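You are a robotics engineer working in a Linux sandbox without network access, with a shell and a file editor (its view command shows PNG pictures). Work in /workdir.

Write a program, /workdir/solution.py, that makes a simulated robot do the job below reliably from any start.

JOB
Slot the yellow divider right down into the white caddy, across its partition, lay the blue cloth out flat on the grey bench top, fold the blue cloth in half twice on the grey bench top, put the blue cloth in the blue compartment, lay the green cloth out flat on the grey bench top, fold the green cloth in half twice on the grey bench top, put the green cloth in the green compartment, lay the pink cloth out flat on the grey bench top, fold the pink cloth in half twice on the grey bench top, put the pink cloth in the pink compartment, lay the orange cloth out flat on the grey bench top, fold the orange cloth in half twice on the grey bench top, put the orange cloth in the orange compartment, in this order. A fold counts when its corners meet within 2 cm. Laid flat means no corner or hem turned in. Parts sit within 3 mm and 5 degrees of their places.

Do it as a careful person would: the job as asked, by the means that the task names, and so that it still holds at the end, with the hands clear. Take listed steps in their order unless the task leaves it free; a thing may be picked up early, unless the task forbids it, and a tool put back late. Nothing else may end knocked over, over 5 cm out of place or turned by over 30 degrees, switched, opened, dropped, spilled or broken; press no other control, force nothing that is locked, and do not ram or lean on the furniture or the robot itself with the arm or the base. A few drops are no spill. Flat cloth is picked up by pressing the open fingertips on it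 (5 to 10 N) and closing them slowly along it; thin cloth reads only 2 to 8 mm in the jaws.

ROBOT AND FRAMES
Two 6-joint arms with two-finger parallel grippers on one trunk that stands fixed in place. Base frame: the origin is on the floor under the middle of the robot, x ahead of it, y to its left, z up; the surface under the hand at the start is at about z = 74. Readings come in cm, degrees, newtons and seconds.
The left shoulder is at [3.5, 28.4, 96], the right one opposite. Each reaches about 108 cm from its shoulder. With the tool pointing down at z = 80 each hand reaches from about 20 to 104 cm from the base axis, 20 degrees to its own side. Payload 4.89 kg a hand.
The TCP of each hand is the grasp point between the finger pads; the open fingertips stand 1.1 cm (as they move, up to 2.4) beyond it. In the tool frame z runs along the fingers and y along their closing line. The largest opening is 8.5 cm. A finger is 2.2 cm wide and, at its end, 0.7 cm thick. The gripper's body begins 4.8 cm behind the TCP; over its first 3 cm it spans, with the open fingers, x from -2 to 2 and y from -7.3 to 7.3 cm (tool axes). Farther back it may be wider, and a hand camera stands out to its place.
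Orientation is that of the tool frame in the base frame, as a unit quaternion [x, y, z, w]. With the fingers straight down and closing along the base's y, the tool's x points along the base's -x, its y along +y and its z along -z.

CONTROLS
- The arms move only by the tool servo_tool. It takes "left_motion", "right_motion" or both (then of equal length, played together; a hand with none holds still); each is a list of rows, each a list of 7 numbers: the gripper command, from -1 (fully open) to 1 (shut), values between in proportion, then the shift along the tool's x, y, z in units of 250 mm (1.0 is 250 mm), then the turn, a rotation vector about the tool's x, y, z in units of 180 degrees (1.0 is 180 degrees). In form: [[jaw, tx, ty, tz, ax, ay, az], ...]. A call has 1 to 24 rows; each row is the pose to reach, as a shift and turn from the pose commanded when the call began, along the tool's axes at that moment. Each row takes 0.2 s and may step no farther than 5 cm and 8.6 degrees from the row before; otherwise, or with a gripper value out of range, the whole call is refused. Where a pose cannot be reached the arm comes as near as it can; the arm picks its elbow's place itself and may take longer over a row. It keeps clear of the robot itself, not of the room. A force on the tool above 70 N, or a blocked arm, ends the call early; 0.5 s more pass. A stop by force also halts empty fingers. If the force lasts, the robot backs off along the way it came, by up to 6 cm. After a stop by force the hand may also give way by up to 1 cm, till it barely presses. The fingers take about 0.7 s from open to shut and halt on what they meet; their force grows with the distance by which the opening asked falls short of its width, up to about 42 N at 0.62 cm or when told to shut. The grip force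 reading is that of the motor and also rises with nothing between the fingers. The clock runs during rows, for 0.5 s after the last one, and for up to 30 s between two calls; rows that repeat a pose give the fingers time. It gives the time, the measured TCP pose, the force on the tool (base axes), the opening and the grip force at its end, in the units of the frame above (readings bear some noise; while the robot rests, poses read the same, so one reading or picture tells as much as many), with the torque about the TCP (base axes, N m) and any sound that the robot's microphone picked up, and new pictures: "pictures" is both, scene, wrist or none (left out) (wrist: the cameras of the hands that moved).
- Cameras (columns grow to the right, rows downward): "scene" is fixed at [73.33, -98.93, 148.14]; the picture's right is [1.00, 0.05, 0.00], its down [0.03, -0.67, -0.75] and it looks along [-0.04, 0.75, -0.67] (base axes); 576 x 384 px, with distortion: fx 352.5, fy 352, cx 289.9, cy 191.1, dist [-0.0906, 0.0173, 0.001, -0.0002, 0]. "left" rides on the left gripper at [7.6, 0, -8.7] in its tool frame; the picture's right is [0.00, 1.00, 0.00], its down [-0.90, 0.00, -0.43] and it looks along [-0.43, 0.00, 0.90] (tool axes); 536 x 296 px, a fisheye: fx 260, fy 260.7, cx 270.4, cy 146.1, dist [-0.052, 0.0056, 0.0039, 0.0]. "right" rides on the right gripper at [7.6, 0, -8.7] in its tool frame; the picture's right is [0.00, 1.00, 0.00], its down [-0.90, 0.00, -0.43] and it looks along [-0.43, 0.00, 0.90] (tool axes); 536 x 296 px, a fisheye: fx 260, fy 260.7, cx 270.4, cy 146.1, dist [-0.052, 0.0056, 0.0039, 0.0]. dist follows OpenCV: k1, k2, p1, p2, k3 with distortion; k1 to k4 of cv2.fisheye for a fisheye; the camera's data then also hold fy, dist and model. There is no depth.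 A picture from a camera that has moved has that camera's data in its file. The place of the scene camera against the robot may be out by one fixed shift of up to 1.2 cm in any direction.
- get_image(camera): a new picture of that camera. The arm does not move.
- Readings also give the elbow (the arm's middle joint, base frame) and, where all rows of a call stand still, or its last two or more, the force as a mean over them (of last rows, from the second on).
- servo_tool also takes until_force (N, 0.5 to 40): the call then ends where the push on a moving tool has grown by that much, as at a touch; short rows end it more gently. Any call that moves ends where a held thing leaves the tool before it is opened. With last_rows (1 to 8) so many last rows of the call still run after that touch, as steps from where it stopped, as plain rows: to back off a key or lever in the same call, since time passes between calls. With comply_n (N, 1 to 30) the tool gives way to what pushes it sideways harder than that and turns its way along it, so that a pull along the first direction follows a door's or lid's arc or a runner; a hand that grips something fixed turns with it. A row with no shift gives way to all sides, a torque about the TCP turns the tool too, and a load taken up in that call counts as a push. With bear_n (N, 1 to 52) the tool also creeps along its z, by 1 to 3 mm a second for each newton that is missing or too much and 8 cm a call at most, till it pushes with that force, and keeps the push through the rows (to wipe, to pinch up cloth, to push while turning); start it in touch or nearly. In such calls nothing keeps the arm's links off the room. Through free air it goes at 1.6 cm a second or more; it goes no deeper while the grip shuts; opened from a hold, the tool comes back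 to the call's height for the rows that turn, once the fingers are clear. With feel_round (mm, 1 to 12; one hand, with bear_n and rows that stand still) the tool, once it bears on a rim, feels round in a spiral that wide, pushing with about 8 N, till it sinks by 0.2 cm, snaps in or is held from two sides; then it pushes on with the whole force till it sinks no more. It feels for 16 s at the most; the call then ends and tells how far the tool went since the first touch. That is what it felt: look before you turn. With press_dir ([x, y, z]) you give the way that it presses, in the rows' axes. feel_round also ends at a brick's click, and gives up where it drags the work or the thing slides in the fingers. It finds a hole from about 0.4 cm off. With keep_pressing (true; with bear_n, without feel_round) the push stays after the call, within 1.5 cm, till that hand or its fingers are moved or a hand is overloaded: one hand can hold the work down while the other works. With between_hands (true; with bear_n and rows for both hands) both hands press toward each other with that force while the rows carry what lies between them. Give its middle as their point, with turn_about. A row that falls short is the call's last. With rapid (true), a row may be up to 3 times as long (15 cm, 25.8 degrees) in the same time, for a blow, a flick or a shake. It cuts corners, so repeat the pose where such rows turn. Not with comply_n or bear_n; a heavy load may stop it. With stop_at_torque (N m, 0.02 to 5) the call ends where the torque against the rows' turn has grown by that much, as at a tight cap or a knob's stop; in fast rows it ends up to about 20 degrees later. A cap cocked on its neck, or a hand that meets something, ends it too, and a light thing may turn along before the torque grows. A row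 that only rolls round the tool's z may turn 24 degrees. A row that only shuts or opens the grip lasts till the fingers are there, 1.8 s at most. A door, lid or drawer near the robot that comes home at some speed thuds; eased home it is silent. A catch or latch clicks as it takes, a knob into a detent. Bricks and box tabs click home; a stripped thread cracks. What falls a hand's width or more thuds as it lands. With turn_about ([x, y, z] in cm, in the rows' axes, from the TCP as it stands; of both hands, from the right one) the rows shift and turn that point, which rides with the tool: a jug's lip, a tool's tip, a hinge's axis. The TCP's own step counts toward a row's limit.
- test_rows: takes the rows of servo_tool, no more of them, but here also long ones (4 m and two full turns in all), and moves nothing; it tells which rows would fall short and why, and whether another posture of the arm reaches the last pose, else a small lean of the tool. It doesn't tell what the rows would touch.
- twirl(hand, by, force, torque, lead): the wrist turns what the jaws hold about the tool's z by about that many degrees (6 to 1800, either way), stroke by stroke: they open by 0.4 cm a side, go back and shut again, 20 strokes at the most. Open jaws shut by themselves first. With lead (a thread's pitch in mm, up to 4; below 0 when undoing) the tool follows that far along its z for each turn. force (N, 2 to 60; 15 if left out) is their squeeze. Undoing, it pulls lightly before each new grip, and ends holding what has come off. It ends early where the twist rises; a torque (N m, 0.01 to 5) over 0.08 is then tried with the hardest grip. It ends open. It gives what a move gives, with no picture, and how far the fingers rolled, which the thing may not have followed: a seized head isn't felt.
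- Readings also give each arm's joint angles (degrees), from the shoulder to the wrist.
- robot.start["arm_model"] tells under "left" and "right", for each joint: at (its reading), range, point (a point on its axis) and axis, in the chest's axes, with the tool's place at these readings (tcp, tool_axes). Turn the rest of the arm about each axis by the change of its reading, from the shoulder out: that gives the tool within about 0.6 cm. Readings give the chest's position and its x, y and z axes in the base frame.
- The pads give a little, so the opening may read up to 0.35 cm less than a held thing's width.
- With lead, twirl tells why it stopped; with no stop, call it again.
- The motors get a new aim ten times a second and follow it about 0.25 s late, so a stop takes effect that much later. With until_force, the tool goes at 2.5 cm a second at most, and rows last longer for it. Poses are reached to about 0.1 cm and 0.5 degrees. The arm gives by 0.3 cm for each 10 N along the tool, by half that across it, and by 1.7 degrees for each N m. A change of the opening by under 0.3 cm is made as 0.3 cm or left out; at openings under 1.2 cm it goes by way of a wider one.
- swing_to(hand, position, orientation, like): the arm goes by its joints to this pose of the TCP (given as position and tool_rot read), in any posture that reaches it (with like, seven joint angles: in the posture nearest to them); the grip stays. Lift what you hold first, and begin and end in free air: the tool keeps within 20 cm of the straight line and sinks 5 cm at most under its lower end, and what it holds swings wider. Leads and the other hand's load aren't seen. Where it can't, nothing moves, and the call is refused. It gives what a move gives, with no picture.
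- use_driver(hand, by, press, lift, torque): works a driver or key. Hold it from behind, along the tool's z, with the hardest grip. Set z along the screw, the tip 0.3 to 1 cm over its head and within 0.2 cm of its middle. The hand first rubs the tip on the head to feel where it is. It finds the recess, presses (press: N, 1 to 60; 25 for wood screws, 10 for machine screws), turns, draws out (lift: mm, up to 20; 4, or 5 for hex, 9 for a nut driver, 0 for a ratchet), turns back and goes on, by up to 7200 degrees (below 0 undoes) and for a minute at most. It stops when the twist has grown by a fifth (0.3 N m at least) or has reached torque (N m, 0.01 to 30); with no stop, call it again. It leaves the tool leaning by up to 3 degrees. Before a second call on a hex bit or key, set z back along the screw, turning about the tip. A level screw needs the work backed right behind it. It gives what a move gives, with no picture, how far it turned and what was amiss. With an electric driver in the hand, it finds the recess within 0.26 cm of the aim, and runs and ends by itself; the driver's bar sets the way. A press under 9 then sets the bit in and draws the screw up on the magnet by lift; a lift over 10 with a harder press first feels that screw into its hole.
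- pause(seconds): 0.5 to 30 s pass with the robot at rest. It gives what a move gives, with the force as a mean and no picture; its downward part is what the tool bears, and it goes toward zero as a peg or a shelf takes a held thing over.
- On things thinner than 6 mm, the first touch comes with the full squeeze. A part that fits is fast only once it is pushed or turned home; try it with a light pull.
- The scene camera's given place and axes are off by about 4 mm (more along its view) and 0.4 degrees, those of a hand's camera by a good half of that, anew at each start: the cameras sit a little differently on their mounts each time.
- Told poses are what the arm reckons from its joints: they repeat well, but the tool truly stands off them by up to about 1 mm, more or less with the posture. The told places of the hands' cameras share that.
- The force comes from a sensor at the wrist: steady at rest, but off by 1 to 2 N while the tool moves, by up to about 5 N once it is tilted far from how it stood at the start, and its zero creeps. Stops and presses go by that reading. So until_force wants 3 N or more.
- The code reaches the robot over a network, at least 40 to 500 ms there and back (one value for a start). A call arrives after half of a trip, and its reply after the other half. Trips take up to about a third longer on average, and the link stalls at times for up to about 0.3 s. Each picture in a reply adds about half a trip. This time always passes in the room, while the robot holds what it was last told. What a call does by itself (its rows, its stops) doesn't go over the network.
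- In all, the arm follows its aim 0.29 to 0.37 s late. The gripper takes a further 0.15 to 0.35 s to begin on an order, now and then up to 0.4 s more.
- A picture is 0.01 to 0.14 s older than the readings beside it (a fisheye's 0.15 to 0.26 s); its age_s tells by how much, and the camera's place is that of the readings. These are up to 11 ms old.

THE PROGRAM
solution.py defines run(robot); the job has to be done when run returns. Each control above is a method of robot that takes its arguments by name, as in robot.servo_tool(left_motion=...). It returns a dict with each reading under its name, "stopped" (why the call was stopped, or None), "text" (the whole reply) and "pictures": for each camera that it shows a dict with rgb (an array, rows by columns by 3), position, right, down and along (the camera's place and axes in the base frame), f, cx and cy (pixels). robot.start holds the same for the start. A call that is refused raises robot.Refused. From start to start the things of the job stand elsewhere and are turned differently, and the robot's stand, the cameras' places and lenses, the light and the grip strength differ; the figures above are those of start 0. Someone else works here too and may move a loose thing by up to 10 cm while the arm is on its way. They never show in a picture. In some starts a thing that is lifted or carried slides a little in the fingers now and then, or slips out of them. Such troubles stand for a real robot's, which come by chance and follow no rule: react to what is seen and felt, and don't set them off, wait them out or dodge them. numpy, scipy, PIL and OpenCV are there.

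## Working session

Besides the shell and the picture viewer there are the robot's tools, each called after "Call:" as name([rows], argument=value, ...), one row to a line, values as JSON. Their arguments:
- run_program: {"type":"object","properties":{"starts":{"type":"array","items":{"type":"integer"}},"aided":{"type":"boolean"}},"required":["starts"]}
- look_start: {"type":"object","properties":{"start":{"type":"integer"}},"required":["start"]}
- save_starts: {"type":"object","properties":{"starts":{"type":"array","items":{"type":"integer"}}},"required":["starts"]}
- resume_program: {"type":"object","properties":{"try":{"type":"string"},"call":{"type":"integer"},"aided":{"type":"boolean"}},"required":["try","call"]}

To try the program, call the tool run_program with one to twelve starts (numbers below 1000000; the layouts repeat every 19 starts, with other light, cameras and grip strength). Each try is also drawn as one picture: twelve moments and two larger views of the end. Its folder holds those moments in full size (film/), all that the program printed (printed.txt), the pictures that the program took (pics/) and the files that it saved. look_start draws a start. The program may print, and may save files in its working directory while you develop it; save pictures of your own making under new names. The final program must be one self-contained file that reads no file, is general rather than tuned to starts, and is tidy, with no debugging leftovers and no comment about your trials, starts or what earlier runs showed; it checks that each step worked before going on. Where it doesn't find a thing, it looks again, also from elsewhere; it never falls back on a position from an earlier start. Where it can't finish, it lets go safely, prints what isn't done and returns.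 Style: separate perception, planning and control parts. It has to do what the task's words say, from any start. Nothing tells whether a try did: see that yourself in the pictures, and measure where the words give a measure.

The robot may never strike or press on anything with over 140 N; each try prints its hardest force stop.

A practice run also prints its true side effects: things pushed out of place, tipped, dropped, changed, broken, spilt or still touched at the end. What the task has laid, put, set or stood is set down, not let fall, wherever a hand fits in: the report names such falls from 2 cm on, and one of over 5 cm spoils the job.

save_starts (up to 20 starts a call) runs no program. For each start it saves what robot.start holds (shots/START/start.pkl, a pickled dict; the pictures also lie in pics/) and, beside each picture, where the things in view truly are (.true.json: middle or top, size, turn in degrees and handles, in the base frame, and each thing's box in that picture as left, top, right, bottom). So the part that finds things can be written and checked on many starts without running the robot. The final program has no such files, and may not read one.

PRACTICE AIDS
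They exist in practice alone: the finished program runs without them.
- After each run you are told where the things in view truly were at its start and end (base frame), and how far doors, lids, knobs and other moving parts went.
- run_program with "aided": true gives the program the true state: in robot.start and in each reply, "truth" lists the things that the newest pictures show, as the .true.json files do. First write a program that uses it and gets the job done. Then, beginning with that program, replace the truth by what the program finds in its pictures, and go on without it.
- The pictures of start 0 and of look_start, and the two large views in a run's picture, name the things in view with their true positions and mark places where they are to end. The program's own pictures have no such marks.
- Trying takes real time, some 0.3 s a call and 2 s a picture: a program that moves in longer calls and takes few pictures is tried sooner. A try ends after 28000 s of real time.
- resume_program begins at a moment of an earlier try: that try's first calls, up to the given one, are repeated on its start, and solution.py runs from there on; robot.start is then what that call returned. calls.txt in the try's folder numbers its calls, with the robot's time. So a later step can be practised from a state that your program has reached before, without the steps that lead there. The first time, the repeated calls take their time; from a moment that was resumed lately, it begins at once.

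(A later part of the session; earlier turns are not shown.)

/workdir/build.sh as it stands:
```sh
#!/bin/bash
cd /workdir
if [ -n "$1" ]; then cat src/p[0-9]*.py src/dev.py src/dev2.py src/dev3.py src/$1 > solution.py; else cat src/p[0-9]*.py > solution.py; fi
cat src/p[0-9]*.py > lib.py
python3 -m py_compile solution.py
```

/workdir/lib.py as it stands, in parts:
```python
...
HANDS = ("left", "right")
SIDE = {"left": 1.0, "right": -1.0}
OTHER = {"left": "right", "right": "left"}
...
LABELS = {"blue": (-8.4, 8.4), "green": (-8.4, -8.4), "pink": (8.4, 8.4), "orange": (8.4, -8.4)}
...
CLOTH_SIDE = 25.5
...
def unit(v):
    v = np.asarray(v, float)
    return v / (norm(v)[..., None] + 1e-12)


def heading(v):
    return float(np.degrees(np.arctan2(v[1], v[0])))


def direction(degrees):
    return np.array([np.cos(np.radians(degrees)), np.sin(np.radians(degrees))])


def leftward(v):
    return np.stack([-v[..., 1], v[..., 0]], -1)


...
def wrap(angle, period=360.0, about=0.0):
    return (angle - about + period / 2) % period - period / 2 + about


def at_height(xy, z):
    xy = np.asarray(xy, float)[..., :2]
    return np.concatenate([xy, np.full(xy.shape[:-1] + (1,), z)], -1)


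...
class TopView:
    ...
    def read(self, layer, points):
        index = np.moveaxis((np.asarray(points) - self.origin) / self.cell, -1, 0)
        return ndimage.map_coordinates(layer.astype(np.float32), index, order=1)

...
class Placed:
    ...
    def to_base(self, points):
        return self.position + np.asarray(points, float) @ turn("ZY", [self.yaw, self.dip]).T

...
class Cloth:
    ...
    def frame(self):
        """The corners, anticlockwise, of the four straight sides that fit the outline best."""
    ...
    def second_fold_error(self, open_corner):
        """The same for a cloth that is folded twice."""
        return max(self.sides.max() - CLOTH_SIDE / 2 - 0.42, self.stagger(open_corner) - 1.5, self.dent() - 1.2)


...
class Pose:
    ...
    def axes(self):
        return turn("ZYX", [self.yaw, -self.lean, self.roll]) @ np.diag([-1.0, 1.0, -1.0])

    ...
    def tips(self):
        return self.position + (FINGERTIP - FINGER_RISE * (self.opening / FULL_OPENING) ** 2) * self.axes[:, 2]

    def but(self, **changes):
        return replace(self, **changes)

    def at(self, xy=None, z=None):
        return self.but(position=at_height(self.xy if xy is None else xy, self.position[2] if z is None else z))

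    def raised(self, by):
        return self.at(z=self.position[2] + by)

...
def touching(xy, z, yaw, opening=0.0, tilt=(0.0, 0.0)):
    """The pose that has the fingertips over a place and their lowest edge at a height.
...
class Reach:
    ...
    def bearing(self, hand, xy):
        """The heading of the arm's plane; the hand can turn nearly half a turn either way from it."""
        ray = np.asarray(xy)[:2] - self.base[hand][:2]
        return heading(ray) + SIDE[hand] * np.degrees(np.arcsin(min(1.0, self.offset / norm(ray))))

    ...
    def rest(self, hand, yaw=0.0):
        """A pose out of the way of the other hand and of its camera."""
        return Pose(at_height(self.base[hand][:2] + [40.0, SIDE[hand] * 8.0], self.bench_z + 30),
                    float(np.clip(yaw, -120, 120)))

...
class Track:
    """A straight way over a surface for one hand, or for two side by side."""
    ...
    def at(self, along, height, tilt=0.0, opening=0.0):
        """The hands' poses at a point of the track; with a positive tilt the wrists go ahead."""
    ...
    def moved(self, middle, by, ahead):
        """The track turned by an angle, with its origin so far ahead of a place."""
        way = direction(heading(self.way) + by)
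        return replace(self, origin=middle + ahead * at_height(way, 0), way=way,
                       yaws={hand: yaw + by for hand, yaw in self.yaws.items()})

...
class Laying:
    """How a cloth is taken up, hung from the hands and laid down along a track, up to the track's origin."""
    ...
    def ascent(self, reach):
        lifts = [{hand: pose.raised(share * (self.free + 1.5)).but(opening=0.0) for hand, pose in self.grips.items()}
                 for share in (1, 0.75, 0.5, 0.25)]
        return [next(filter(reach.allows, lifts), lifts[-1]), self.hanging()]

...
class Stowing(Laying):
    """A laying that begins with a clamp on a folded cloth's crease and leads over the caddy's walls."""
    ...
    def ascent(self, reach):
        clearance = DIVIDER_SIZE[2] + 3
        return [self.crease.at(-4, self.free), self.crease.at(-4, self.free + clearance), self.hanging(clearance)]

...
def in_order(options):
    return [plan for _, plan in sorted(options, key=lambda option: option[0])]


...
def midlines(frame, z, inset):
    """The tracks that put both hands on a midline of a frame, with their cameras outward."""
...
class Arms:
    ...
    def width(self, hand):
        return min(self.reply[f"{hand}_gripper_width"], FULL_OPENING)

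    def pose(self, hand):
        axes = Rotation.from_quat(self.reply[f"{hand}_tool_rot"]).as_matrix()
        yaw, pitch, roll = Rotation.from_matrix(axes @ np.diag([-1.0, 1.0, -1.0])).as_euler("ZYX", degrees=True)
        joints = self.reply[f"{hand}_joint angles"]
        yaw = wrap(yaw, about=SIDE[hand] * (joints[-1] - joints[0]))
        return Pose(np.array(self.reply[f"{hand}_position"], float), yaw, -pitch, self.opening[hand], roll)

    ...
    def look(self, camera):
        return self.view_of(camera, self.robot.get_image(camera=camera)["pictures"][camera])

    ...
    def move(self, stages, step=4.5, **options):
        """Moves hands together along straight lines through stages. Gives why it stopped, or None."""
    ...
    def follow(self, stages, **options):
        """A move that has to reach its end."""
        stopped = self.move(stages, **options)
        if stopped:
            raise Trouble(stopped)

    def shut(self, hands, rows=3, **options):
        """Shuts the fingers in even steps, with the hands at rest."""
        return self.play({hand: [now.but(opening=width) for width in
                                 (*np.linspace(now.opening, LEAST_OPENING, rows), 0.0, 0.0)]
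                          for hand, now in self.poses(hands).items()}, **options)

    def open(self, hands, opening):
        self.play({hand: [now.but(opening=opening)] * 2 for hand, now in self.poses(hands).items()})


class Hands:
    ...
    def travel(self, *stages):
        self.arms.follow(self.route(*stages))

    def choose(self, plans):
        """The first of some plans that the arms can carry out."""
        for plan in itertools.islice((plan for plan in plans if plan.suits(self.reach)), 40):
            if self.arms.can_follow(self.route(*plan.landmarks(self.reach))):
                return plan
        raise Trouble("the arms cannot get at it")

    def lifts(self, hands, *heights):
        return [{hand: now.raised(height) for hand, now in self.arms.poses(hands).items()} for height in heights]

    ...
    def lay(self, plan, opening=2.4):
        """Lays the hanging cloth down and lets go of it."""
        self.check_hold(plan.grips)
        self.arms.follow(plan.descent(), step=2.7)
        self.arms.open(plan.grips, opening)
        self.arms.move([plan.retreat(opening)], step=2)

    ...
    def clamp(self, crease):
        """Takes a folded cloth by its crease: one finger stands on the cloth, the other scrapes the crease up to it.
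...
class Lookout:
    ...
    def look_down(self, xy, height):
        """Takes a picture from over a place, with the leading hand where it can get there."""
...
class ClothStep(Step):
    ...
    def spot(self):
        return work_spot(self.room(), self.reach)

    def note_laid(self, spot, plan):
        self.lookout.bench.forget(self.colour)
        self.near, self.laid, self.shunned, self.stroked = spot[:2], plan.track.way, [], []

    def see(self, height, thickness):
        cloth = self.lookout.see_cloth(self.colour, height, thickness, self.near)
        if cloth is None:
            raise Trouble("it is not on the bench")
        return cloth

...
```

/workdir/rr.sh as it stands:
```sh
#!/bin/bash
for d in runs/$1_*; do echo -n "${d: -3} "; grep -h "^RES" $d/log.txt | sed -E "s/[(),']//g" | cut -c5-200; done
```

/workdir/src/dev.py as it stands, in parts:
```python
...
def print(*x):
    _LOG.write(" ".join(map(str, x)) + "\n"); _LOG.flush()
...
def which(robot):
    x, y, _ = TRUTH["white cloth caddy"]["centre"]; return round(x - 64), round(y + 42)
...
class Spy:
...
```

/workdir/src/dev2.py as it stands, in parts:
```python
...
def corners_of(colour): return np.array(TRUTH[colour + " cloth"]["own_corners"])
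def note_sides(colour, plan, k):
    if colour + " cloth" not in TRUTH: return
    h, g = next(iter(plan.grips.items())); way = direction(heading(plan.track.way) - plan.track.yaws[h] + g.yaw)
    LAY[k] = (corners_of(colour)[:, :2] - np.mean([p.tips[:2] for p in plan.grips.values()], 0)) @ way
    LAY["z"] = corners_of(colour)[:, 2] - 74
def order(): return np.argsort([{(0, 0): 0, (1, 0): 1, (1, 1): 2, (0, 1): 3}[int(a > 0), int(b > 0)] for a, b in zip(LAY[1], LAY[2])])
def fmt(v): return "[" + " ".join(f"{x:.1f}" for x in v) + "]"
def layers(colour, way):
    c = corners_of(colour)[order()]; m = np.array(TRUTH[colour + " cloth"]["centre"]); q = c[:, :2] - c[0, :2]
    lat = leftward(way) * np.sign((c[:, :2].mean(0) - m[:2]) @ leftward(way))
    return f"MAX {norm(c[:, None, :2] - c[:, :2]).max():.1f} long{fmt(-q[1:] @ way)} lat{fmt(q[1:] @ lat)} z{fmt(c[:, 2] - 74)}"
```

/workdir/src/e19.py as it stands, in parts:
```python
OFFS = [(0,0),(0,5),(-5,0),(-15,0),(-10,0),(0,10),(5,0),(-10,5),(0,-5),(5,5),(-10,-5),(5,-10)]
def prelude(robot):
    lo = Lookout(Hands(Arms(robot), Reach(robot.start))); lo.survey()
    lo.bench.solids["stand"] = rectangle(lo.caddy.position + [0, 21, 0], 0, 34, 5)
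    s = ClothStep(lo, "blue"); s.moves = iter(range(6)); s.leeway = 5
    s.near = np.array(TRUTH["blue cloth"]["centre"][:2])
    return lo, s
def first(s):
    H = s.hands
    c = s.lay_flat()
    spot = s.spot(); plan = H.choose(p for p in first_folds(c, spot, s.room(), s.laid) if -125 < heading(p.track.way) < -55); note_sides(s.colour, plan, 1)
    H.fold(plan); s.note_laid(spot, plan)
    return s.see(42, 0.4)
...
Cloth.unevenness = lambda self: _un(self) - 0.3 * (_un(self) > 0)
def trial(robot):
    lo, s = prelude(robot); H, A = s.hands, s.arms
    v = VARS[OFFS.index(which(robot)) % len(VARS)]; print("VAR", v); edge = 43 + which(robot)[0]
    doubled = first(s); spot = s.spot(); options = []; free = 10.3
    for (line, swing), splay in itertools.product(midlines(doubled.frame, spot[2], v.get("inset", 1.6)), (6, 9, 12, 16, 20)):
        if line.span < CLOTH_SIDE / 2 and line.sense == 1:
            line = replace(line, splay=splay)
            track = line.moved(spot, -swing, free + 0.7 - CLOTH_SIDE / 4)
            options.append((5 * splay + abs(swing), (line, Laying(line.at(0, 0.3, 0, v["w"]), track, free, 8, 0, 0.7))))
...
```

```bash
cd /workdir
python3 - <<'E'
s=open('src/e19.py').read()
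head=s[:s.index('def trial(')]
body='''DROP = 15.2
def o_grips(cloth, open_corner, reach):
    k = int(np.argmax((cloth.frame - cloth.frame.mean(0)) @ open_corner)); rear, front = cloth.frame[k], cloth.frame[k - 2]
    way = unit(front - rear); place = at_height(front - 2.6 * way, reach.bench_z)
    for hand, quarter in itertools.product(HANDS, (90, -90)):
        yield hand, quarter, Track(place, way, {hand: wrap(heading(way) + quarter, about=reach.bearing(hand, place))})
def report(s, tag, open_corner, hang, *more):
    cloth = s.see(30, 0.7); e = cloth.second_fold_error(open_corner)
    print("\\nRES", tag, _N[0], *more, "hang", fmt(hang), layers("blue", s.laid), f"E{e:.1f}", "top", round(TRUTH["blue cloth"]["top_z"] - 74, 1)); return cloth
def trial(robot):
    lo, s = prelude(robot); H, A = s.hands, s.arms
    v = VARS[OFFS.index(which(robot)) % len(VARS)]; print("VAR", v); edge = 43 + which(robot)[0]
    doubled = first(s); spot = s.spot(); options = []; free = 10.3
    for (line, swing), splay in itertools.product(midlines(doubled.frame, spot[2], 1.5), (6, 9, 12, 16, 20)):
        if line.span < CLOTH_SIDE / 2 and line.sense == 1:
            line = replace(line, splay=splay)
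            track = line.moved(spot, -swing, free + 0.7 - CLOTH_SIDE / 4)
            options.append((5 * splay + abs(swing), (line, Laying(line.at(0, 0.3, 0, 5.3), track, free, 8, 0, 0.7))))
    options = in_order(options)
    plan = H.choose(p for _, p in options); line = next(l for l, p in options if p is plan); note_sides("blue", plan, 2)
    ch = max(HANDS, key=lambda h: plan.grips[h].xy @ s.laid); oh = OTHER[ch]; t = plan.track
    u = t.sense * SIDE[oh] * leftward(t.way)
    hanging = lambda h: (A.look(h), A.pose(h).tips[2] - corners_of("blue")[order(), 2])[1]
    poses = plan.grips
    H.travel(*({hand: pose.raised(height) for hand, pose in poses.items()} for height in (0.9, 0.4, 0.18)))
    A.shut(poses, rows=8, bear_n=7); A.move(H.lifts(poses, 0.25, 0.3, 0.35, 0.5)); w = f"{A.width(oh):.2f}/{A.width(ch):.2f}"
    single = Laying({ch: poses[ch]}, Track(spot + 8 * at_height(t.way, 0), t.way, {ch: t.yaws[ch]}, t.sense, 0, t.splay - 46), DROP, 6, 0, 0.5)
    if v == "A":
        A.open([oh], 2.4); A.move(H.lifts([oh], 4)); A.move([{oh: s.reach.rest(oh, A.pose(oh).yaw)}])
        up = replace(line, yaws={ch: line.yaws[ch]}, span=0, splay=t.splay - 46).at(0, DROP + 1.5)
        A.follow([up, single.hanging()], step=2); hang = hanging(ch); H.lay(single); plan = single; open_corner = -t.way
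    elif v == "B":
        A.follow(plan.ascent(s.reach), step=2.7); top = single.hanging()[ch]
        def tilted(a):
            c, n = direction(a); z = top.tips[2] - 0.6
            return {ch: touching(top.tips[:2], z, t.yaws[ch], 0, (a - t.splay) * u), oh: touching(top.tips[:2] + c * t.span * u, z - n * t.span - 0.3 * n, t.yaws[oh], 0, (a + t.splay) * u)}
        A.follow([tilted(a) for a in (0, 12, 24, 35, 46)], step=2.7); A.look(oh)
        A.open([oh], 2.4); q = A.pose(oh); A.move([{oh: q.but(position=q.position - 5 * q.axes[:, 2])}]); A.look(oh); A.move([{oh: s.reach.rest(oh, q.yaw)}])
        hang = hanging(ch); H.lay(single); plan = single; open_corner = -t.way
    else:
        A.follow(plan.ascent(s.reach), step=2.7); hang = hanging(ch); H.lay(plan); open_corner = unit(u - t.way)
    s.note_laid(spot, plan); cloth = report(s, v, open_corner, hang, w)
    options = []
    for hand, quarter, crease in o_grips(cloth, open_corner, s.reach):
        track = crease.moved(spot, wrap(-heading(crease.way)), 8)
        options.append((abs(track.yaws[hand]) + 50 * (hand == "left"), Stowing(crease.at(2, 0.2, 5, 4.5), track, DROP, 6, 0, 0.7, crease)))
    plan = H.choose(in_order(options)); (hand,) = plan.grips
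    H.clamp(plan.crease); A.look(hand); A.follow(plan.ascent(s.reach)[:1] + [plan.hanging()], step=2.7); hang = hanging(hand); A.look("scene"); w = A.width(hand); H.lay(plan)
    s.note_laid(spot, plan); open_corner = -plan.track.way; cloth = report(s, "    re", open_corner, hang, w)
    options = []; goal = lo.caddy.to_base([*LABELS["blue"], 0])
    for hand, quarter, crease in o_grips(cloth, open_corner, s.reach):
        track = crease.moved(goal, wrap(heading(lo.caddy.position - goal) - heading(crease.way)), 6.8)
        options.append((abs(track.yaws[hand]) + 50 * (hand == "left"), Stowing(crease.at(2, 0.2, 5, 4.5), track, DROP, 3, 0, 1.0, crease)))
    plan = H.choose(in_order(options)); (hand,) = plan.grips
    H.clamp(plan.crease); A.follow(plan.ascent(s.reach), step=2.7); hang = hanging(hand); w = A.width(hand); H.lay(plan); lo.look_down(goal[:2], 30)
    print("\\nRES     st", _N[0], w, "hang", fmt(hang), layers("blue", plan.track.way))
def run(robot):
    try: trial(Spy(robot))
    except Stop: print("VAR STOP")
    except Exception: print("RES", _tb.format_exc()[-130:].replace("\\n", " "))
VARS = ["A", "B", "C"]
'''
open('src/e20.py','w').write(head+body)
E
./build.sh e20.py; for l in 0 1 2 3 4; do python3 mock.py $l >/dev/null 2>&1; echo L$l $(grep -E "^(VAR|RES)" /tmp/mock/log.txt | cut -c1-110); done
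```

```text
L0 VAR A RES A 59 0.40/0.40 hang [18.3 18.3 18.3 18.3] MAX 27.8 long[24.0 24.0 -0.0] lat[-0.0 -14.0 -14.0] z[0.1 0.1 0. RES re 73 0.4 hang [17.6 17.6 17.6 17.6] MAX 17.8 long[12.6 12.6 0.0] lat[0.0 0.0 0.0] z[0.1 0.1 0.1 0.1] RES st 85 0.4 hang [23.8 23.8 23.8 23.8] MAX 18.0 long[12.7 12.7 0.0] lat[0.0 -12.7 -12.7] z[0.1 0.1 0.1 0
L1 VAR B RES ^^^^^^^^^^^^^^^^^^^^^^^^^^^^^^^^^^^^^^^^^^^^^^^^^^^^^^^^^^^^^^^^^^^^^^^^^^^^^^^^^^^^^^^^^^^^^^^ AssertionE
L2 VAR C RES C 53 0.40/0.40 hang [12.8 12.8 12.8 12.8] MAX 18.0 long[-12.7 -12.7 0.0] lat[-0.1 12.6 12.7] z[0.1 0.1 0.1 RES re 67 0.4 hang [17.6 17.6 17.6 17.6] MAX 18.0 long[-12.7 -12.8 0.0] lat[-0.1 12.6 12.7] z[0.1 0.1 0.1 RES st 79 0.4 hang [23.8 23.8 23.8 23.8] MAX 18.0 long[-12.7 -12.7 0.0] lat[-0.0 -12.7 -12.7] z[0.1 0.1 0.
L3 VAR A RES A 56 0.40/0.40 hang [18.3 18.3 18.3 18.3] MAX 27.8 long[-24.0 -24.0 0.0] lat[0.0 14.0 14.0] z[0.1 0.1 0.1 RES re 70 0.4 hang [17.6 17.6 17.6 17.6] MAX 18.0 long[-12.8 -12.7 -0.0] lat[0.1 12.8 12.7] z[0.1 0.1 0.1 RES st 82 0.4 hang [23.8 23.8 23.8 23.8] MAX 18.0 long[-12.7 -12.7 0.0] lat[-0.0 -12.7 -12.7] z[0.1 0.1 0.
L4 VAR B RES ^^^^^^^^^^^^^^^^^^^^^^^^^^^^^^^^^^^^^^^^^^^^^^^^^^^^^^^^^^^^^^^^^^^^^^^^^^^^^^^^^^^^^^^^^^^^^^^ AssertionE
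```

```bash
cd /workdir; tail -3 /tmp/mock/log.txt | cut -c1-400; grep -n "assert" mock.py | cut -c1-260
```

```text
  #58 2s t=129.8 trial>follow | l [36.8, 10.56, 87.05] F[0.0, 0.0, 0.0] w0.4 g0.2 | r [36.8, 3.54, 94.37] F[0.0, 0.0, 0.0] w0.4 g0.0
  #59 trial>look left
RES ^^^^^^^^^^^^^^^^^^^^^^^^^^^^^^^^^^^^^^^^^^^^^^^^^^^^^^^^^^^^^^^^^^^^^^^^^^^^^^^^^^^^^^^^^^^^^^^ AssertionError: opened in the air 
33:            rows=np.array(k[h+'_motion']); n.add(len(rows)); assert 1<=len(rows)<=24 and len(n)==1 and abs(rows[:,0]).max()<=1
37:                assert np.linalg.norm(p-pp)<=5 and (np.linalg.norm(rv)<=8.6 or np.linalg.norm(rv[:2])<1e-3 and abs(rv[2])<24),(p-pp,rv)
38:                assert not(row[0]<1 and s.shut.get(h) and p[2]>83 and 'force' not in str(s.r.get('stopped')) and s.shut[h]=='pinch'),'opened in the air'
47:    def test_rows(s,**k): assert all(len(v)<=24 for v in k.values()); return dict(text='ok',stopped=None)
```

```bash
cd /workdir; sed -i 's/spot + 8 \* at_height/spot + 12 * at_height/; s/wrap(-heading(crease.way)), 8)/wrap(-heading(crease.way)), 11)/' src/e20.py; ./build.sh e20.py; python3 -O mock.py 4 >/dev/null 2>&1; grep -E "^(VAR|RES)" /tmp/mock/log.txt | cut -c1-60
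```

```text
VAR B
RES B 69 0.40/0.40 hang [18.4 18.4 18.4 18.4] MAX 27.8 long[
RES     re 83 0.4 hang [17.6 17.6 17.6 17.6] MAX 27.8 long[-
RES     st 96 0.4 hang [23.8 23.8 23.8 23.8] MAX 18.0 long[-
```

Call:
run_program(starts=[209,229,211,212,213,215,216,218,220], aided=true)

```text
start 209: the program ran to its end; ended at 140 s after 53 calls; force stops 0; side effects: cloth blue is still touched; picture: runs/032_start209/film.png
truly, at the start (base frame, cm): yellow divider middle [64.0, -21.0, 77.2], turned -90.0 degrees; blue cloth middle [54.8, 20.2, 75.8], its own corners [[59.8, 21.9, 74.1], [52.1, 24.3, 74.1], [45.1, 11.2, 74.3], [65.0, 14.9, 74.1]], 36% lying open; grey bench top top [70.0, -12.7, 74.0], turned -90.0 degrees; blue compartment top [55.6, -33.6, 74.4], turned -90.0 degrees; green cloth middle [74.4, 30.7, 75.7], its own corners [[78.0, 31.1, 74.1], [74.8, 24.8, 74.1], [80.7, 28.3, 77.3], [77.4, 41.4, 74.1]], 24% lying open; green compartment top [55.6, -50.4, 74.4], turned -90.0 degrees; pink cloth middle [86.8, 13.5, 75.4], its own corners [[82.6, 21.9, 74.1], [83.2, 12.2, 74.1], [92.4, 2.2, 74.1], [97.4, 11.3, 74.5]], 29% lying open; pink compartment top [72.4, -33.6, 74.4], turned -90.0 degrees; orange cloth middle [86.2, -12.5, 75.5], its own corners [[84.2, -3.5, 74.1], [90.4, -11.4, 74.1], [91.0, -22.7, 74.5], [74.4, -9.6, 74.1]], 38% lying open; orange compartment top [72.4, -50.4, 74.4], turned -90.0 degrees; white cloth caddy middle [64.0, -42.0, 76.0], turned -90.0 degrees; divider stand middle [64.0, -21.0, 75.1], turned -90.0 degrees
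truly, at the end (base frame, cm): yellow divider middle [64.0, -21.0, 77.2], turned -90.0 degrees; blue cloth middle [65.8, 6.7, 75.2], its own corners [[57.6, 5.9, 74.1], [57.5, 7.2, 74.9], [57.3, 7.4, 75.0], [58.8, 7.5, 74.1]], 23% lying open; grey bench top top [70.0, -12.7, 74.0], turned -90.0 degrees; blue compartment top [55.6, -33.6, 74.4], turned -90.0 degrees; green cloth middle [74.4, 30.7, 75.7], its own corners [[78.0, 31.1, 74.1], [74.8, 24.8, 74.1], [80.7, 28.2, 77.2], [77.4, 41.4, 74.1]], 24% lying open; green compartment top [55.6, -50.4, 74.4], turned -90.0 degrees; pink cloth middle [86.8, 13.5, 75.3], its own corners [[82.6, 21.9, 74.1], [83.2, 12.2, 74.1], [92.4, 2.2, 74.1], [97.4, 11.3, 74.5]], 29% lying open; pink compartment top [72.4, -33.6, 74.4], turned -90.0 degrees; orange cloth middle [86.2, -12.5, 75.5], its own corners [[84.2, -3.5, 74.1], [90.4, -11.4, 74.1], [91.0, -22.7, 74.5], [74.4, -9.6, 74.1]], 38% lying open; orange compartment top [72.4, -50.4, 74.4], turned -90.0 degrees; divider stand middle [64.0, -21.0, 75.1], turned -90.0 degrees

start 229: the program ran to its end; ended at 155 s after 57 calls; force stops 0; side effects: cloth blue is still touched; picture: runs/032_start229/film.png
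truly, at the start (base frame, cm): yellow divider middle [64.0, -16.0, 77.2], turned -90.0 degrees; blue cloth middle [54.8, 25.2, 75.8], its own corners [[59.8, 26.9, 74.1], [52.1, 29.3, 74.1], [45.1, 16.2, 74.3], [65.0, 19.9, 74.1]], 36% lying open; grey bench top top [70.0, -7.7, 74.0], turned -90.0 degrees; blue compartment top [55.6, -28.6, 74.4], turned -90.0 degrees; green cloth middle [74.2, 36.4, 75.7], its own corners [[77.2, 35.9, 74.1], [71.4, 27.7, 76.2], [79.7, 33.1, 78.0], [76.8, 47.6, 74.1]], 25% lying open; green compartment top [55.6, -45.4, 74.4], turned -90.0 degrees; pink cloth middle [90.0, 17.8, 75.4], its own corners [[85.2, 23.8, 74.1], [84.4, 16.0, 74.1], [97.6, 8.1, 74.1], [98.3, 11.3, 74.2]], 26% lying open; pink compartment top [72.4, -28.6, 74.4], turned -90.0 degrees; orange cloth middle [86.2, -7.5, 75.5], its own corners [[84.2, 1.5, 74.1], [90.4, -6.4, 74.1], [91.0, -17.7, 74.5], [74.4, -4.6, 74.1]], 38% lying open; orange compartment top [72.4, -45.4, 74.4], turned -90.0 degrees; divider stand middle [64.0, -16.0, 75.1], turned -90.0 degrees; white cloth caddy middle [64.0, -37.0, 76.0], turned -90.0 degrees
truly, at the end (base frame, cm): yellow divider middle [64.0, -16.0, 77.2], turned -90.0 degrees; blue cloth middle [63.4, 9.1, 75.8], its own corners [[55.3, 8.5, 74.2], [55.4, 9.8, 74.5], [55.4, 9.8, 74.7], [57.6, 8.8, 74.2]], 22% lying open; grey bench top top [70.0, -7.7, 74.0], turned -90.0 degrees; blue compartment top [55.6, -28.6, 74.4], turned -90.0 degrees; green cloth middle [74.2, 36.4, 75.7], its own corners [[77.2, 35.9, 74.1], [71.4, 27.7, 76.2], [79.7, 33.1, 78.0], [76.8, 47.6, 74.1]], 25% lying open; green compartment top [55.6, -45.4, 74.4], turned -90.0 degrees; pink cloth middle [90.0, 17.8, 75.4], its own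 corners [[85.2, 23.8, 74.1], [84.4, 16.0, 74.1], [97.6, 8.1, 74.1], [98.3, 11.3, 74.2]], 26% lying open; pink compartment top [72.4, -28.6, 74.4], turned -90.0 degrees; orange cloth middle [86.2, -7.5, 75.5], its own corners [[84.2, 1.5, 74.1], [90.4, -6.4, 74.1], [91.0, -17.7, 74.5], [74.4, -4.6, 74.1]], 38% lying open; orange compartment top [72.4, -45.4, 74.4], turned -90.0 degrees; divider stand middle [64.0, -16.0, 75.1], turned -90.0 degrees

start 211: the program ran to its end; ended at 195 s after 82 calls; force stops 0; side effects: none; picture: runs/032_start211/film.png
truly, at the start (base frame, cm): yellow divider middle [59.0, -21.0, 77.2], turned -90.0 degrees; blue cloth middle [49.8, 20.2, 75.8], its own corners [[54.8, 21.9, 74.1], [47.1, 24.3, 74.1], [40.1, 11.2, 74.3], [60.0, 14.9, 74.1]], 36% lying open; grey bench top top [65.0, -12.7, 74.0], turned -90.0 degrees; blue compartment top [50.6, -33.6, 74.4], turned -90.0 degrees; green cloth middle [69.5, 30.8, 75.8], its own corners [[71.9, 30.5, 74.1], [69.9, 24.2, 74.3], [74.8, 31.1, 78.0], [73.6, 40.7, 74.1]], 22% lying open; green compartment top [50.6, -50.4, 74.4], turned -90.0 degrees; pink cloth middle [82.7, 11.2, 75.4], its own corners [[78.9, 18.0, 74.1], [79.5, 10.2, 74.1], [89.2, -0.3, 74.1], [80.2, 9.1, 75.0]], 22% lying open; pink compartment top [67.4, -33.6, 74.4], turned -90.0 degrees; orange cloth middle [81.2, -12.5, 75.5], its own corners [[79.2, -3.5, 74.1], [85.4, -11.4, 74.1], [86.0, -22.7, 74.5], [69.4, -9.6, 74.1]], 38% lying open; orange compartment top [67.4, -50.4, 74.4], turned -90.0 degrees; divider stand middle [59.0, -21.0, 75.1], turned -90.0 degrees; white cloth caddy middle [59.0, -42.0, 76.0], turned -90.0 degrees
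truly, at the end (base frame, cm): yellow divider middle [59.0, -21.0, 77.2], turned -90.0 degrees; blue cloth middle [52.5, -32.6, 75.1], its own corners [[48.7, -25.5, 76.5], [48.0, -26.1, 76.5], [46.6, -26.9, 75.6], [53.0, -25.5, 74.7]], 27% lying open; grey bench top top [65.0, -12.7, 74.0], turned -90.0 degrees; blue compartment top [50.6, -33.6, 74.4], turned -90.0 degrees; green cloth middle [69.5, 30.8, 75.8], its own corners [[71.9, 30.5, 74.1], [69.9, 24.2, 74.3], [74.8, 31.1, 78.0], [73.6, 40.7, 74.1]], 22% lying open; green compartment top [50.6, -50.4, 74.4], turned -90.0 degrees; pink cloth middle [82.7, 11.2, 75.4], its own corners [[78.9, 18.0, 74.1], [79.4, 10.3, 74.1], [89.2, -0.3, 74.1], [80.3, 9.2, 75.1]], 22% lying open; pink compartment top [67.4, -33.6, 74.4], turned -90.0 degrees; orange cloth middle [81.2, -12.5, 75.5], its own corners [[79.2, -3.4, 74.1], [85.4, -11.4, 74.1], [86.0, -22.7, 74.5], [69.4, -9.6, 74.1]], 38% lying open; orange compartment top [67.4, -50.4, 74.4], turned -90.0 degrees; divider stand middle [59.0, -21.0, 75.1], turned -90.0 degrees; white cloth caddy middle [59.0, -42.0, 76.0], turned -90.0 degrees

start 212: the program ran to its end; ended at 210 s after 82 calls; force stops 0; side effects: none; picture: runs/032_start212/film.png
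truly, at the start (base frame, cm): yellow divider middle [49.0, -21.0, 77.2], turned -90.0 degrees; blue cloth middle [39.7, 20.2, 75.8], its own corners [[44.8, 21.9, 74.1], [37.1, 24.3, 74.1], [30.1, 11.2, 74.3], [50.0, 14.9, 74.1]], 36% lying open; grey bench top top [55.0, -12.7, 74.0], turned -90.0 degrees; blue compartment top [40.6, -33.6, 74.4], turned -90.0 degrees; green cloth middle [60.5, 28.4, 75.6], its own corners [[64.4, 20.8, 74.1], [68.2, 32.6, 75.7], [51.0, 37.6, 74.1], [49.9, 19.9, 76.7]], 46% lying open; green compartment top [40.6, -50.4, 74.4], turned -90.0 degrees; pink cloth middle [67.0, 11.4, 75.5], its own corners [[63.3, 19.5, 74.1], [63.6, 12.1, 74.1], [72.3, -0.1, 74.1], [75.3, 4.7, 74.8]], 24% lying open; pink compartment top [57.4, -33.6, 74.4], turned -90.0 degrees; orange cloth middle [71.2, -12.5, 75.5], its own corners [[69.2, -3.4, 74.1], [75.4, -11.4, 74.1], [76.0, -22.7, 74.5], [59.4, -9.6, 74.1]], 38% lying open; orange compartment top [57.4, -50.4, 74.4], turned -90.0 degrees; white cloth caddy middle [49.0, -42.0, 76.0], turned -90.0 degrees; divider stand middle [49.0, -21.0, 75.1], turned -90.0 degrees
truly, at the end (base frame, cm): yellow divider middle [49.0, -21.0, 77.2], turned -90.0 degrees; blue cloth middle [41.9, -33.0, 75.1], its own corners [[35.8, -29.2, 74.5], [37.0, -26.1, 75.1], [36.6, -26.2, 75.1], [37.7, -27.8, 74.5]], 25% lying open; grey bench top top [55.0, -12.7, 74.0], turned -90.0 degrees; blue compartment top [40.6, -33.6, 74.4], turned -90.0 degrees; green cloth middle [60.5, 28.4, 75.6], its own corners [[64.4, 20.8, 74.1], [68.2, 32.6, 75.7], [51.0, 37.6, 74.1], [49.9, 19.9, 76.8]], 46% lying open; green compartment top [40.6, -50.4, 74.4], turned -90.0 degrees; pink cloth middle [67.0, 11.3,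 75.4], its own corners [[63.3, 19.5, 74.1], [63.6, 12.1, 74.1], [72.2, -0.1, 74.1], [74.9, 4.0, 74.7]], 24% lying open; pink compartment top [57.4, -33.6, 74.4], turned -90.0 degrees; orange cloth middle [71.2, -12.5, 75.5], its own corners [[69.2, -3.3, 74.1], [75.4, -11.4, 74.1], [76.0, -22.7, 74.5], [59.4, -9.6, 74.1]], 38% lying open; orange compartment top [57.4, -50.4, 74.4], turned -90.0 degrees; divider stand middle [49.0, -21.0, 75.1], turned -90.0 degrees; white cloth caddy middle [49.0, -42.0, 76.0], turned -90.0 degrees

start 213: the program ran to its end; ended at 182 s after 86 calls; force stops 0; side effects: none; picture: runs/032_start213/film.png
truly, at the start (base frame, cm): yellow divider middle [54.0, -21.0, 77.2], turned -90.0 degrees; blue cloth middle [44.7, 20.2, 75.8], its own corners [[49.8, 21.9, 74.1], [42.1, 24.3, 74.1], [35.1, 11.2, 74.3], [55.0, 14.9, 74.1]], 36% lying open; grey bench top top [60.0, -12.7, 74.0], turned -90.0 degrees; blue compartment top [45.6, -33.6, 74.4], turned -90.0 degrees; green cloth middle [64.0, 30.7, 75.8], its own corners [[67.1, 31.2, 74.1], [64.9, 24.2, 74.1], [69.5, 27.5, 77.5], [69.0, 39.3, 74.1]], 23% lying open; green compartment top [45.6, -50.4, 74.4], turned -90.0 degrees; pink cloth middle [78.2, 12.8, 75.4], its own corners [[73.9, 19.5, 74.1], [71.7, 11.4, 74.1], [84.6, 2.1, 74.1], [87.1, 7.4, 74.5]], 29% lying open; pink compartment top [62.4, -33.6, 74.4], turned -90.0 degrees; orange cloth middle [76.2, -12.5, 75.5], its own corners [[74.2, -3.4, 74.1], [80.4, -11.4, 74.1], [81.0, -22.7, 74.5], [64.4, -9.6, 74.1]], 38% lying open; orange compartment top [62.4, -50.4, 74.4], turned -90.0 degrees; white cloth caddy middle [54.0, -42.0, 76.0], turned -90.0 degrees; divider stand middle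 [54.0, -21.0, 75.1], turned -90.0 degrees
truly, at the end (base frame, cm): yellow divider middle [54.0, -21.0, 77.2], turned -90.0 degrees; blue cloth middle [46.9, -32.9, 74.9], its own corners [[42.2, -25.8, 75.2], [42.0, -26.2, 75.8], [41.7, -26.7, 75.3], [43.9, -25.6, 75.4]], 26% lying open; grey bench top top [60.0, -12.7, 74.0], turned -90.0 degrees; blue compartment top [45.6, -33.6, 74.4], turned -90.0 degrees; green cloth middle [64.0, 30.7, 75.8], its own corners [[67.1, 31.2, 74.1], [64.9, 24.2, 74.1], [69.5, 27.5, 77.5], [69.0, 39.3, 74.1]], 23% lying open; green compartment top [45.6, -50.4, 74.4], turned -90.0 degrees; pink cloth middle [78.3, 12.8, 75.3], its own corners [[73.9, 19.5, 74.1], [71.7, 11.5, 74.1], [84.6, 2.1, 74.1], [87.1, 7.4, 74.5]], 29% lying open; pink compartment top [62.4, -33.6, 74.4], turned -90.0 degrees; orange cloth middle [76.2, -12.5, 75.5], its own corners [[74.2, -3.4, 74.1], [80.4, -11.4, 74.1], [81.0, -22.7, 74.5], [64.4, -9.6, 74.1]], 38% lying open; orange compartment top [62.4, -50.4, 74.4], turned -90.0 degrees; divider stand middle [54.0, -21.0, 75.1], turned -90.0 degrees; white cloth caddy middle [54.0, -42.0, 76.0], turned -90.0 degrees

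start 215: the program ran to its end; ended at 183 s after 80 calls; force stops 0; side effects: none; picture: runs/032_start215/film.png
truly, at the start (base frame, cm): yellow divider middle [64.0, -11.0, 77.2], turned -90.0 degrees; blue cloth middle [54.8, 30.2, 75.8], its own corners [[59.8, 31.9, 74.1], [52.1, 34.3, 74.1], [45.1, 21.2, 74.3], [65.0, 24.9, 74.1]], 36% lying open; grey bench top top [70.0, -2.7, 74.0], turned -90.0 degrees; blue compartment top [55.6, -23.6, 74.4], turned -90.0 degrees; green cloth middle [74.6, 41.8, 75.8], its own corners [[77.4, 41.0, 74.1], [74.8, 34.7, 75.9], [80.1, 39.5, 77.0], [76.5, 53.4, 74.1]], 23% lying open; green compartment top [55.6, -40.4, 74.4], turned -90.0 degrees; pink cloth middle [87.3, 23.2, 75.5], its own corners [[83.5, 29.7, 74.1], [82.3, 21.4, 74.1], [92.1, 11.0, 74.1], [97.1, 23.5, 74.5]], 30% lying open; pink compartment top [72.4, -23.6, 74.4], turned -90.0 degrees; orange cloth middle [86.2, -2.5, 75.5], its own corners [[84.2, 6.5, 74.1], [90.4, -1.4, 74.1], [91.0, -12.7, 74.5], [74.4, 0.4, 74.1]], 38% lying open; orange compartment top [72.4, -40.4, 74.4], turned -90.0 degrees; divider stand middle [64.0, -11.0, 75.1], turned -90.0 degrees; white cloth caddy middle [64.0, -32.0, 76.0], turned -90.0 degrees
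truly, at the end (base frame, cm): yellow divider middle [64.0, -11.0, 77.2], turned -90.0 degrees; blue cloth middle [58.0, -22.1, 75.3], its own corners [[54.9, -15.5, 77.3], [54.4, -15.6, 77.0], [52.4, -16.1, 74.9], [58.3, -15.5, 77.5]], 26% lying open; grey bench top top [70.0, -2.7, 74.0], turned -90.0 degrees; blue compartment top [55.6, -23.6, 74.4], turned -90.0 degrees; green cloth middle [74.6, 41.8, 75.8], its own corners [[77.4, 41.0, 74.1], [74.8, 34.7, 75.9], [80.1, 39.5, 77.0], [76.5, 53.4, 74.1]], 23% lying open; green compartment top [55.6, -40.4, 74.4], turned -90.0 degrees; pink cloth middle [87.4, 23.2, 75.5], its own corners [[83.5, 29.7, 74.1], [82.3, 21.4, 74.1], [92.1, 11.0, 74.1], [97.1, 23.5, 74.5]], 30% lying open; pink compartment top [72.4, -23.6, 74.4], turned -90.0 degrees; orange cloth middle [86.2, -2.5, 75.5], its own corners [[84.2, 6.5, 74.1], [90.4, -1.4, 74.1], [91.0, -12.7, 74.5], [74.4, 0.4, 74.1]], 38% lying open; orange compartment top [72.4, -40.4, 74.4], turned -90.0 degrees; divider stand middle [64.0, -11.0, 75.1], turned -90.0 degrees; white cloth caddy middle [64.0, -32.0, 76.0], turned -90.0 degrees

start 216: the program ran to its end; ended at 140 s after 58 calls; force stops 0; side effects: cloth blue is still touched; picture: runs/032_start216/film.png
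truly, at the start (base frame, cm): yellow divider middle [69.0, -21.0, 77.2], turned -90.0 degrees; blue cloth middle [59.8, 20.2, 75.8], its own corners [[64.8, 21.9, 74.1], [57.1, 24.3, 74.1], [50.1, 11.2, 74.3], [70.0, 14.9, 74.1]], 36% lying open; grey bench top top [75.0, -12.7, 74.0], turned -90.0 degrees; blue compartment top [60.6, -33.6, 74.4], turned -90.0 degrees; green cloth middle [78.9, 31.6, 75.9], its own corners [[82.5, 31.7, 74.1], [79.4, 25.6, 77.6], [84.2, 27.3, 76.5], [82.5, 41.9, 74.1]], 23% lying open; green compartment top [60.6, -50.4, 74.4], turned -90.0 degrees; pink cloth middle [89.5, 9.6, 75.3], its own corners [[85.5, 15.8, 74.3], [85.7, 7.3, 74.1], [94.9, -1.4, 74.1], [100.4, 7.4, 74.3]], 29% lying open; pink compartment top [77.4, -33.6, 74.4], turned -90.0 degrees; orange cloth middle [91.2, -12.5, 75.5], its own corners [[89.2, -3.5, 74.1], [95.4, -11.4, 74.1], [96.0, -22.7, 74.5], [79.4, -9.6, 74.1]], 38% lying open; orange compartment top [77.4, -50.4, 74.4], turned -90.0 degrees; white cloth caddy middle [69.0, -42.0, 76.0], turned -90.0 degrees; divider stand middle [69.0, -21.0, 75.1], turned -90.0 degrees
truly, at the end (base frame, cm): yellow divider middle [69.0, -21.0, 77.2], turned -90.0 degrees; blue cloth middle [69.6, 3.0, 74.9], its own corners [[61.2, 2.7, 74.2], [61.5, 3.6, 75.2], [61.2, 4.1, 75.2], [62.1, 3.8, 74.1]], 25% lying open; grey bench top top [75.0, -12.7, 74.0], turned -90.0 degrees; blue compartment top [60.6, -33.6, 74.4], turned -90.0 degrees; green cloth middle [78.9, 31.6, 75.9], its own corners [[82.5, 31.7, 74.1], [79.4, 25.6, 77.6], [84.2, 27.3, 76.5], [82.5, 41.9, 74.1]], 23% lying open; green compartment top [60.6, -50.4, 74.4], turned -90.0 degrees; pink cloth middle [89.5, 9.6, 75.3], its own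 corners [[85.5, 15.8, 74.3], [85.7, 7.3, 74.1], [94.9, -1.4, 74.1], [100.4, 7.4, 74.3]], 29% lying open; pink compartment top [77.4, -33.6, 74.4], turned -90.0 degrees; orange cloth middle [91.2, -12.5, 75.5], its own corners [[89.2, -3.5, 74.1], [95.4, -11.4, 74.1], [96.0, -22.7, 74.5], [79.4, -9.6, 74.1]], 38% lying open; orange compartment top [77.4, -50.4, 74.4], turned -90.0 degrees; divider stand middle [69.0, -21.0, 75.1], turned -90.0 degrees

start 218: the program ran to its end; ended at 205 s after 91 calls; force stops 0; side effects: none; picture: runs/032_start218/film.png
truly, at the start (base frame, cm): yellow divider middle [54.0, -16.0, 77.2], turned -90.0 degrees; blue cloth middle [44.8, 25.2, 75.8], its own corners [[49.8, 26.9, 74.1], [42.1, 29.3, 74.1], [35.1, 16.2, 74.3], [55.0, 19.9, 74.1]], 36% lying open; grey bench top top [60.0, -7.7, 74.0], turned -90.0 degrees; blue compartment top [45.6, -28.6, 74.4], turned -90.0 degrees; green cloth middle [63.8, 36.5, 75.6], its own corners [[67.5, 36.3, 74.1], [65.3, 29.6, 74.3], [69.4, 35.0, 77.9], [67.6, 46.0, 74.1]], 23% lying open; green compartment top [45.6, -45.4, 74.4], turned -90.0 degrees; pink cloth middle [76.7, 16.8, 75.6], its own corners [[73.0, 23.8, 74.1], [71.7, 15.9, 74.1], [82.7, 5.8, 74.1], [85.5, 11.7, 75.4]], 24% lying open; pink compartment top [62.4, -28.6, 74.4], turned -90.0 degrees; orange cloth middle [76.2, -7.5, 75.5], its own corners [[74.2, 1.5, 74.1], [80.4, -6.4, 74.1], [81.0, -17.7, 74.5], [64.4, -4.6, 74.1]], 38% lying open; orange compartment top [62.4, -45.4, 74.4], turned -90.0 degrees; white cloth caddy middle [54.0, -37.0, 76.0], turned -90.0 degrees; divider stand middle [54.0, -16.0, 75.1], turned -90.0 degrees
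truly, at the end (base frame, cm): yellow divider middle [54.0, -16.0, 77.2], turned -90.0 degrees; blue cloth middle [44.8, -29.6, 74.9], its own corners [[37.5, -25.8, 76.7], [38.2, -25.1, 76.6], [38.2, -25.0, 76.7], [38.5, -24.7, 74.9]], 27% lying open; grey bench top top [60.0, -7.7, 74.0], turned -90.0 degrees; blue compartment top [45.6, -28.6, 74.4], turned -90.0 degrees; green cloth middle [63.8, 36.5, 75.6], its own corners [[67.5, 36.3, 74.1], [65.3, 29.6, 74.3], [69.4, 35.0, 77.9], [67.6, 46.0, 74.1]], 23% lying open; green compartment top [45.6, -45.4, 74.4], turned -90.0 degrees; pink cloth middle [76.8, 16.9, 75.5], its own corners [[73.0, 23.8, 74.1], [71.7, 16.0, 74.1], [82.7, 5.8, 74.1], [85.6, 11.7, 75.3]], 24% lying open; pink compartment top [62.4, -28.6, 74.4], turned -90.0 degrees; orange cloth middle [76.2, -7.5, 75.5], its own corners [[74.2, 1.5, 74.1], [80.4, -6.4, 74.1], [81.0, -17.7, 74.5], [64.4, -4.6, 74.1]], 38% lying open; orange compartment top [62.4, -45.4, 74.4], turned -90.0 degrees; white cloth caddy middle [54.0, -37.0, 76.0], turned -90.0 degrees; divider stand middle [54.0, -16.0, 75.1], turned -90.0 degrees

start 220: the program ran to its end; ended at 187 s after 81 calls; force stops 0; side effects: none; picture: runs/032_start220/film.png
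truly, at the start (base frame, cm): yellow divider middle [64.0, -26.0, 77.2], turned -90.0 degrees; blue cloth middle [54.7, 15.2, 75.8], its own corners [[59.8, 16.9, 74.1], [52.1, 19.4, 74.1], [45.1, 6.2, 74.3], [65.0, 9.9, 74.1]], 36% lying open; grey bench top top [70.0, -17.7, 74.0], turned -90.0 degrees; blue compartment top [55.6, -38.6, 74.4], turned -90.0 degrees; green cloth middle [74.5, 26.7, 75.8], its own corners [[77.3, 26.2, 74.1], [75.3, 19.3, 74.4], [79.8, 23.8, 78.0], [75.1, 38.8, 74.1]], 23% lying open; green compartment top [55.6, -55.4, 74.4], turned -90.0 degrees; pink cloth middle [85.3, 7.6, 75.2], its own corners [[81.3, 14.0, 74.1], [80.4, 6.9, 74.1], [90.2, -4.0, 74.1], [94.1, 2.7, 75.3]], 25% lying open; pink compartment top [72.4, -38.6, 74.4], turned -90.0 degrees; orange cloth middle [86.2, -17.5, 75.5], its own corners [[84.2, -8.4, 74.1], [90.4, -16.4, 74.1], [91.0, -27.7, 74.5], [74.4, -14.6, 74.1]], 38% lying open; orange compartment top [72.4, -55.4, 74.4], turned -90.0 degrees; divider stand middle [64.0, -26.0, 75.1], turned -90.0 degrees; white cloth caddy middle [64.0, -47.0, 76.0], turned -90.0 degrees
truly, at the end (base frame, cm): yellow divider middle [64.0, -26.0, 77.2], turned -90.0 degrees; blue cloth middle [56.9, -38.3, 74.9], its own corners [[51.4, -31.8, 74.8], [51.7, -31.8, 75.9], [51.7, -32.1, 75.8], [53.4, -31.2, 75.2]], 26% lying open; grey bench top top [70.0, -17.7, 74.0], turned -90.0 degrees; blue compartment top [55.6, -38.6, 74.4], turned -90.0 degrees; green cloth middle [74.5, 26.7, 75.8], its own corners [[77.3, 26.2, 74.1], [75.3, 19.3, 74.4], [79.8, 23.8, 78.0], [75.1, 38.8, 74.1]], 23% lying open; green compartment top [55.6, -55.4, 74.4], turned -90.0 degrees; pink cloth middle [85.3, 7.6, 75.2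], its own corners [[81.3, 14.0, 74.1], [80.2, 7.0, 74.1], [90.2, -4.0, 74.1], [93.9, 2.4, 75.4]], 25% lying open; pink compartment top [72.4, -38.6, 74.4], turned -90.0 degrees; orange cloth middle [86.2, -17.5, 75.5], its own corners [[84.2, -8.4, 74.1], [90.4, -16.4, 74.1], [91.0, -27.7, 74.5], [74.4, -14.6, 74.1]], 38% lying open; orange compartment top [72.4, -55.4, 74.4], turned -90.0 degrees; divider stand middle [64.0, -26.0, 75.1], turned -90.0 degrees; white cloth caddy middle [64.0, -47.0, 76.0], turned -90.0 degrees
```

```bash
cd /workdir; ./rr.sh 032
```

```text
209 ^^^^^^^^^   File "solution.py" line 1244 in follow     raise Troublestopped <run_path>.Trouble: a hand fell short of its goal 
211 C 53 0.48/0.44 hang [10.4 10.5 12.9 10.1] MAX 4.0 long[-0.1 1.9 -1.4] lat[-0.4 -2.1 0.2] z[1.6 1.3 0.1 0.9] E1.8 top 1.9
    re 69 0.36 hang [14.1 14.8 15.4 13.8] MAX 4.2 long[0.4 0.4 -2.0] lat[0.9 1.0 3.7] z[0.6 1.3 0.1 0.7] E2.3 top 2.5
    st 82 0.41 hang [14.3 14.5 15.1 14.0] MAX 6.6 long[-0.4 -0.5 -3.5] lat[1.6 2.5 5.5] z[1.6 2.5 2.5 0.7]
212 A 56 0.44/0.35 hang [15.1 14.9 15.2 14.8] MAX 1.5 long[-0.0 0.1 -0.2] lat[0.3 1.5 0.1] z[1.8 1.2 0.1 0.1] E0.2 top 1.8
    re 70 0.35 hang [15.4 15.6 15.9 15.3] MAX 1.6 long[0.1 0.1 -0.7] lat[-0.3 -0.0 1.1] z[1.6 1.3 0.1 0.3] E0.4 top 2.1
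    st 82 0.35 hang [14.9 15.3 15.6 14.9] MAX 3.3 long[-0.2 -1.5 -1.9] lat[0.4 -2.7 -0.4] z[1.1 1.1 0.5 0.5]
213 B 59 0.43/0.43 hang [14.9 14.5 15.2 14.6] MAX 1.8 long[-0.2 0.3 -0.4] lat[0.3 1.7 0.0] z[1.4 1.2 0.3 0.2] E0.5 top 2.0
    re 73 0.32 hang [15.2 15.3 15.9 15.2] MAX 2.6 long[-0.1 0.2 -1.1] lat[0.0 -0.2 2.1] z[1.2 1.0 0.3 1.2] E1.5 top 2.5
    st 86 0.36 hang [15.1 15.7 16.0 15.0] MAX 2.5 long[0.1 0.3 -0.8] lat[0.6 1.0 2.3] z[1.3 1.8 1.2 1.4]
215 C 54 0.43/0.56 hang [10.0 10.0 10.3 8.6] MAX 3.5 long[-0.4 -0.5 -3.5] lat[0.0 0.8 -0.3] z[1.2 1.1 0.1 0.1] E-0.1 top 3.0
    re 68 0.32 hang [14.8 15.1 15.6 12.6] MAX 4.1 long[-0.4 -0.0 -3.0] lat[1.1 2.2 2.8] z[0.5 1.5 0.5 0.1] E1.0 top 3.3
    st 80 0.32 hang [14.2 14.8 15.3 12.4] MAX 5.9 long[-1.1 -1.3 -3.7] lat[1.8 2.2 4.6] z[0.9 3.0 3.3 3.5]
216 ^^^^^^^^^   File "solution.py" line 1244 in follow     raise Troublestopped <run_path>.Trouble: a hand fell short of its goal 
218 B 62 0.56/0.56 hang [15.1 15.0 15.8 14.9] MAX 4.8 long[-0.1 0.4 -4.2] lat[0.3 1.4 -0.1] z[1.1 1.0 0.2 0.1] E0.7 top 2.6
    re 77 0.28 hang [14.8 14.9 15.4 12.0] MAX 5.2 long[0.1 0.5 -3.5] lat[0.8 2.3 -1.1] z[1.2 1.1 0.2 0.1] E1.4 top 2.3
    st 91 0.28 hang [15.4 15.4 16.3 13.2] MAX 1.5 long[-0.1 -0.1 0.0] lat[0.1 1.1 -0.4] z[2.7 2.6 2.7 0.9]
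220 C 54 0.44/0.44 hang [10.1 10.3 12.7 10.0] MAX 4.0 long[0.0 1.9 -1.5] lat[0.0 -1.8 0.4] z[1.3 1.1 0.1 0.9] E1.5 top 2.0
    re 68 0.44 hang [14.6 15.1 16.1 14.7] MAX 2.8 long[0.5 0.6 -2.1] lat[1.2 0.8 1.5] z[0.5 1.2 0.1 0.1] E0.1 top 2.3
    st 81 0.32 hang [14.6 15.3 16.0 14.1] MAX 2.1 long[0.2 0.4 -0.6] lat[0.2 0.0 1.8] z[1.8 1.9 0.8 1.2]
229 ^^^^^^^^^   File "solution.py" line 1244 in follow     raise Troublestopped <run_path>.Trouble: a hand fell short of its goal 
```

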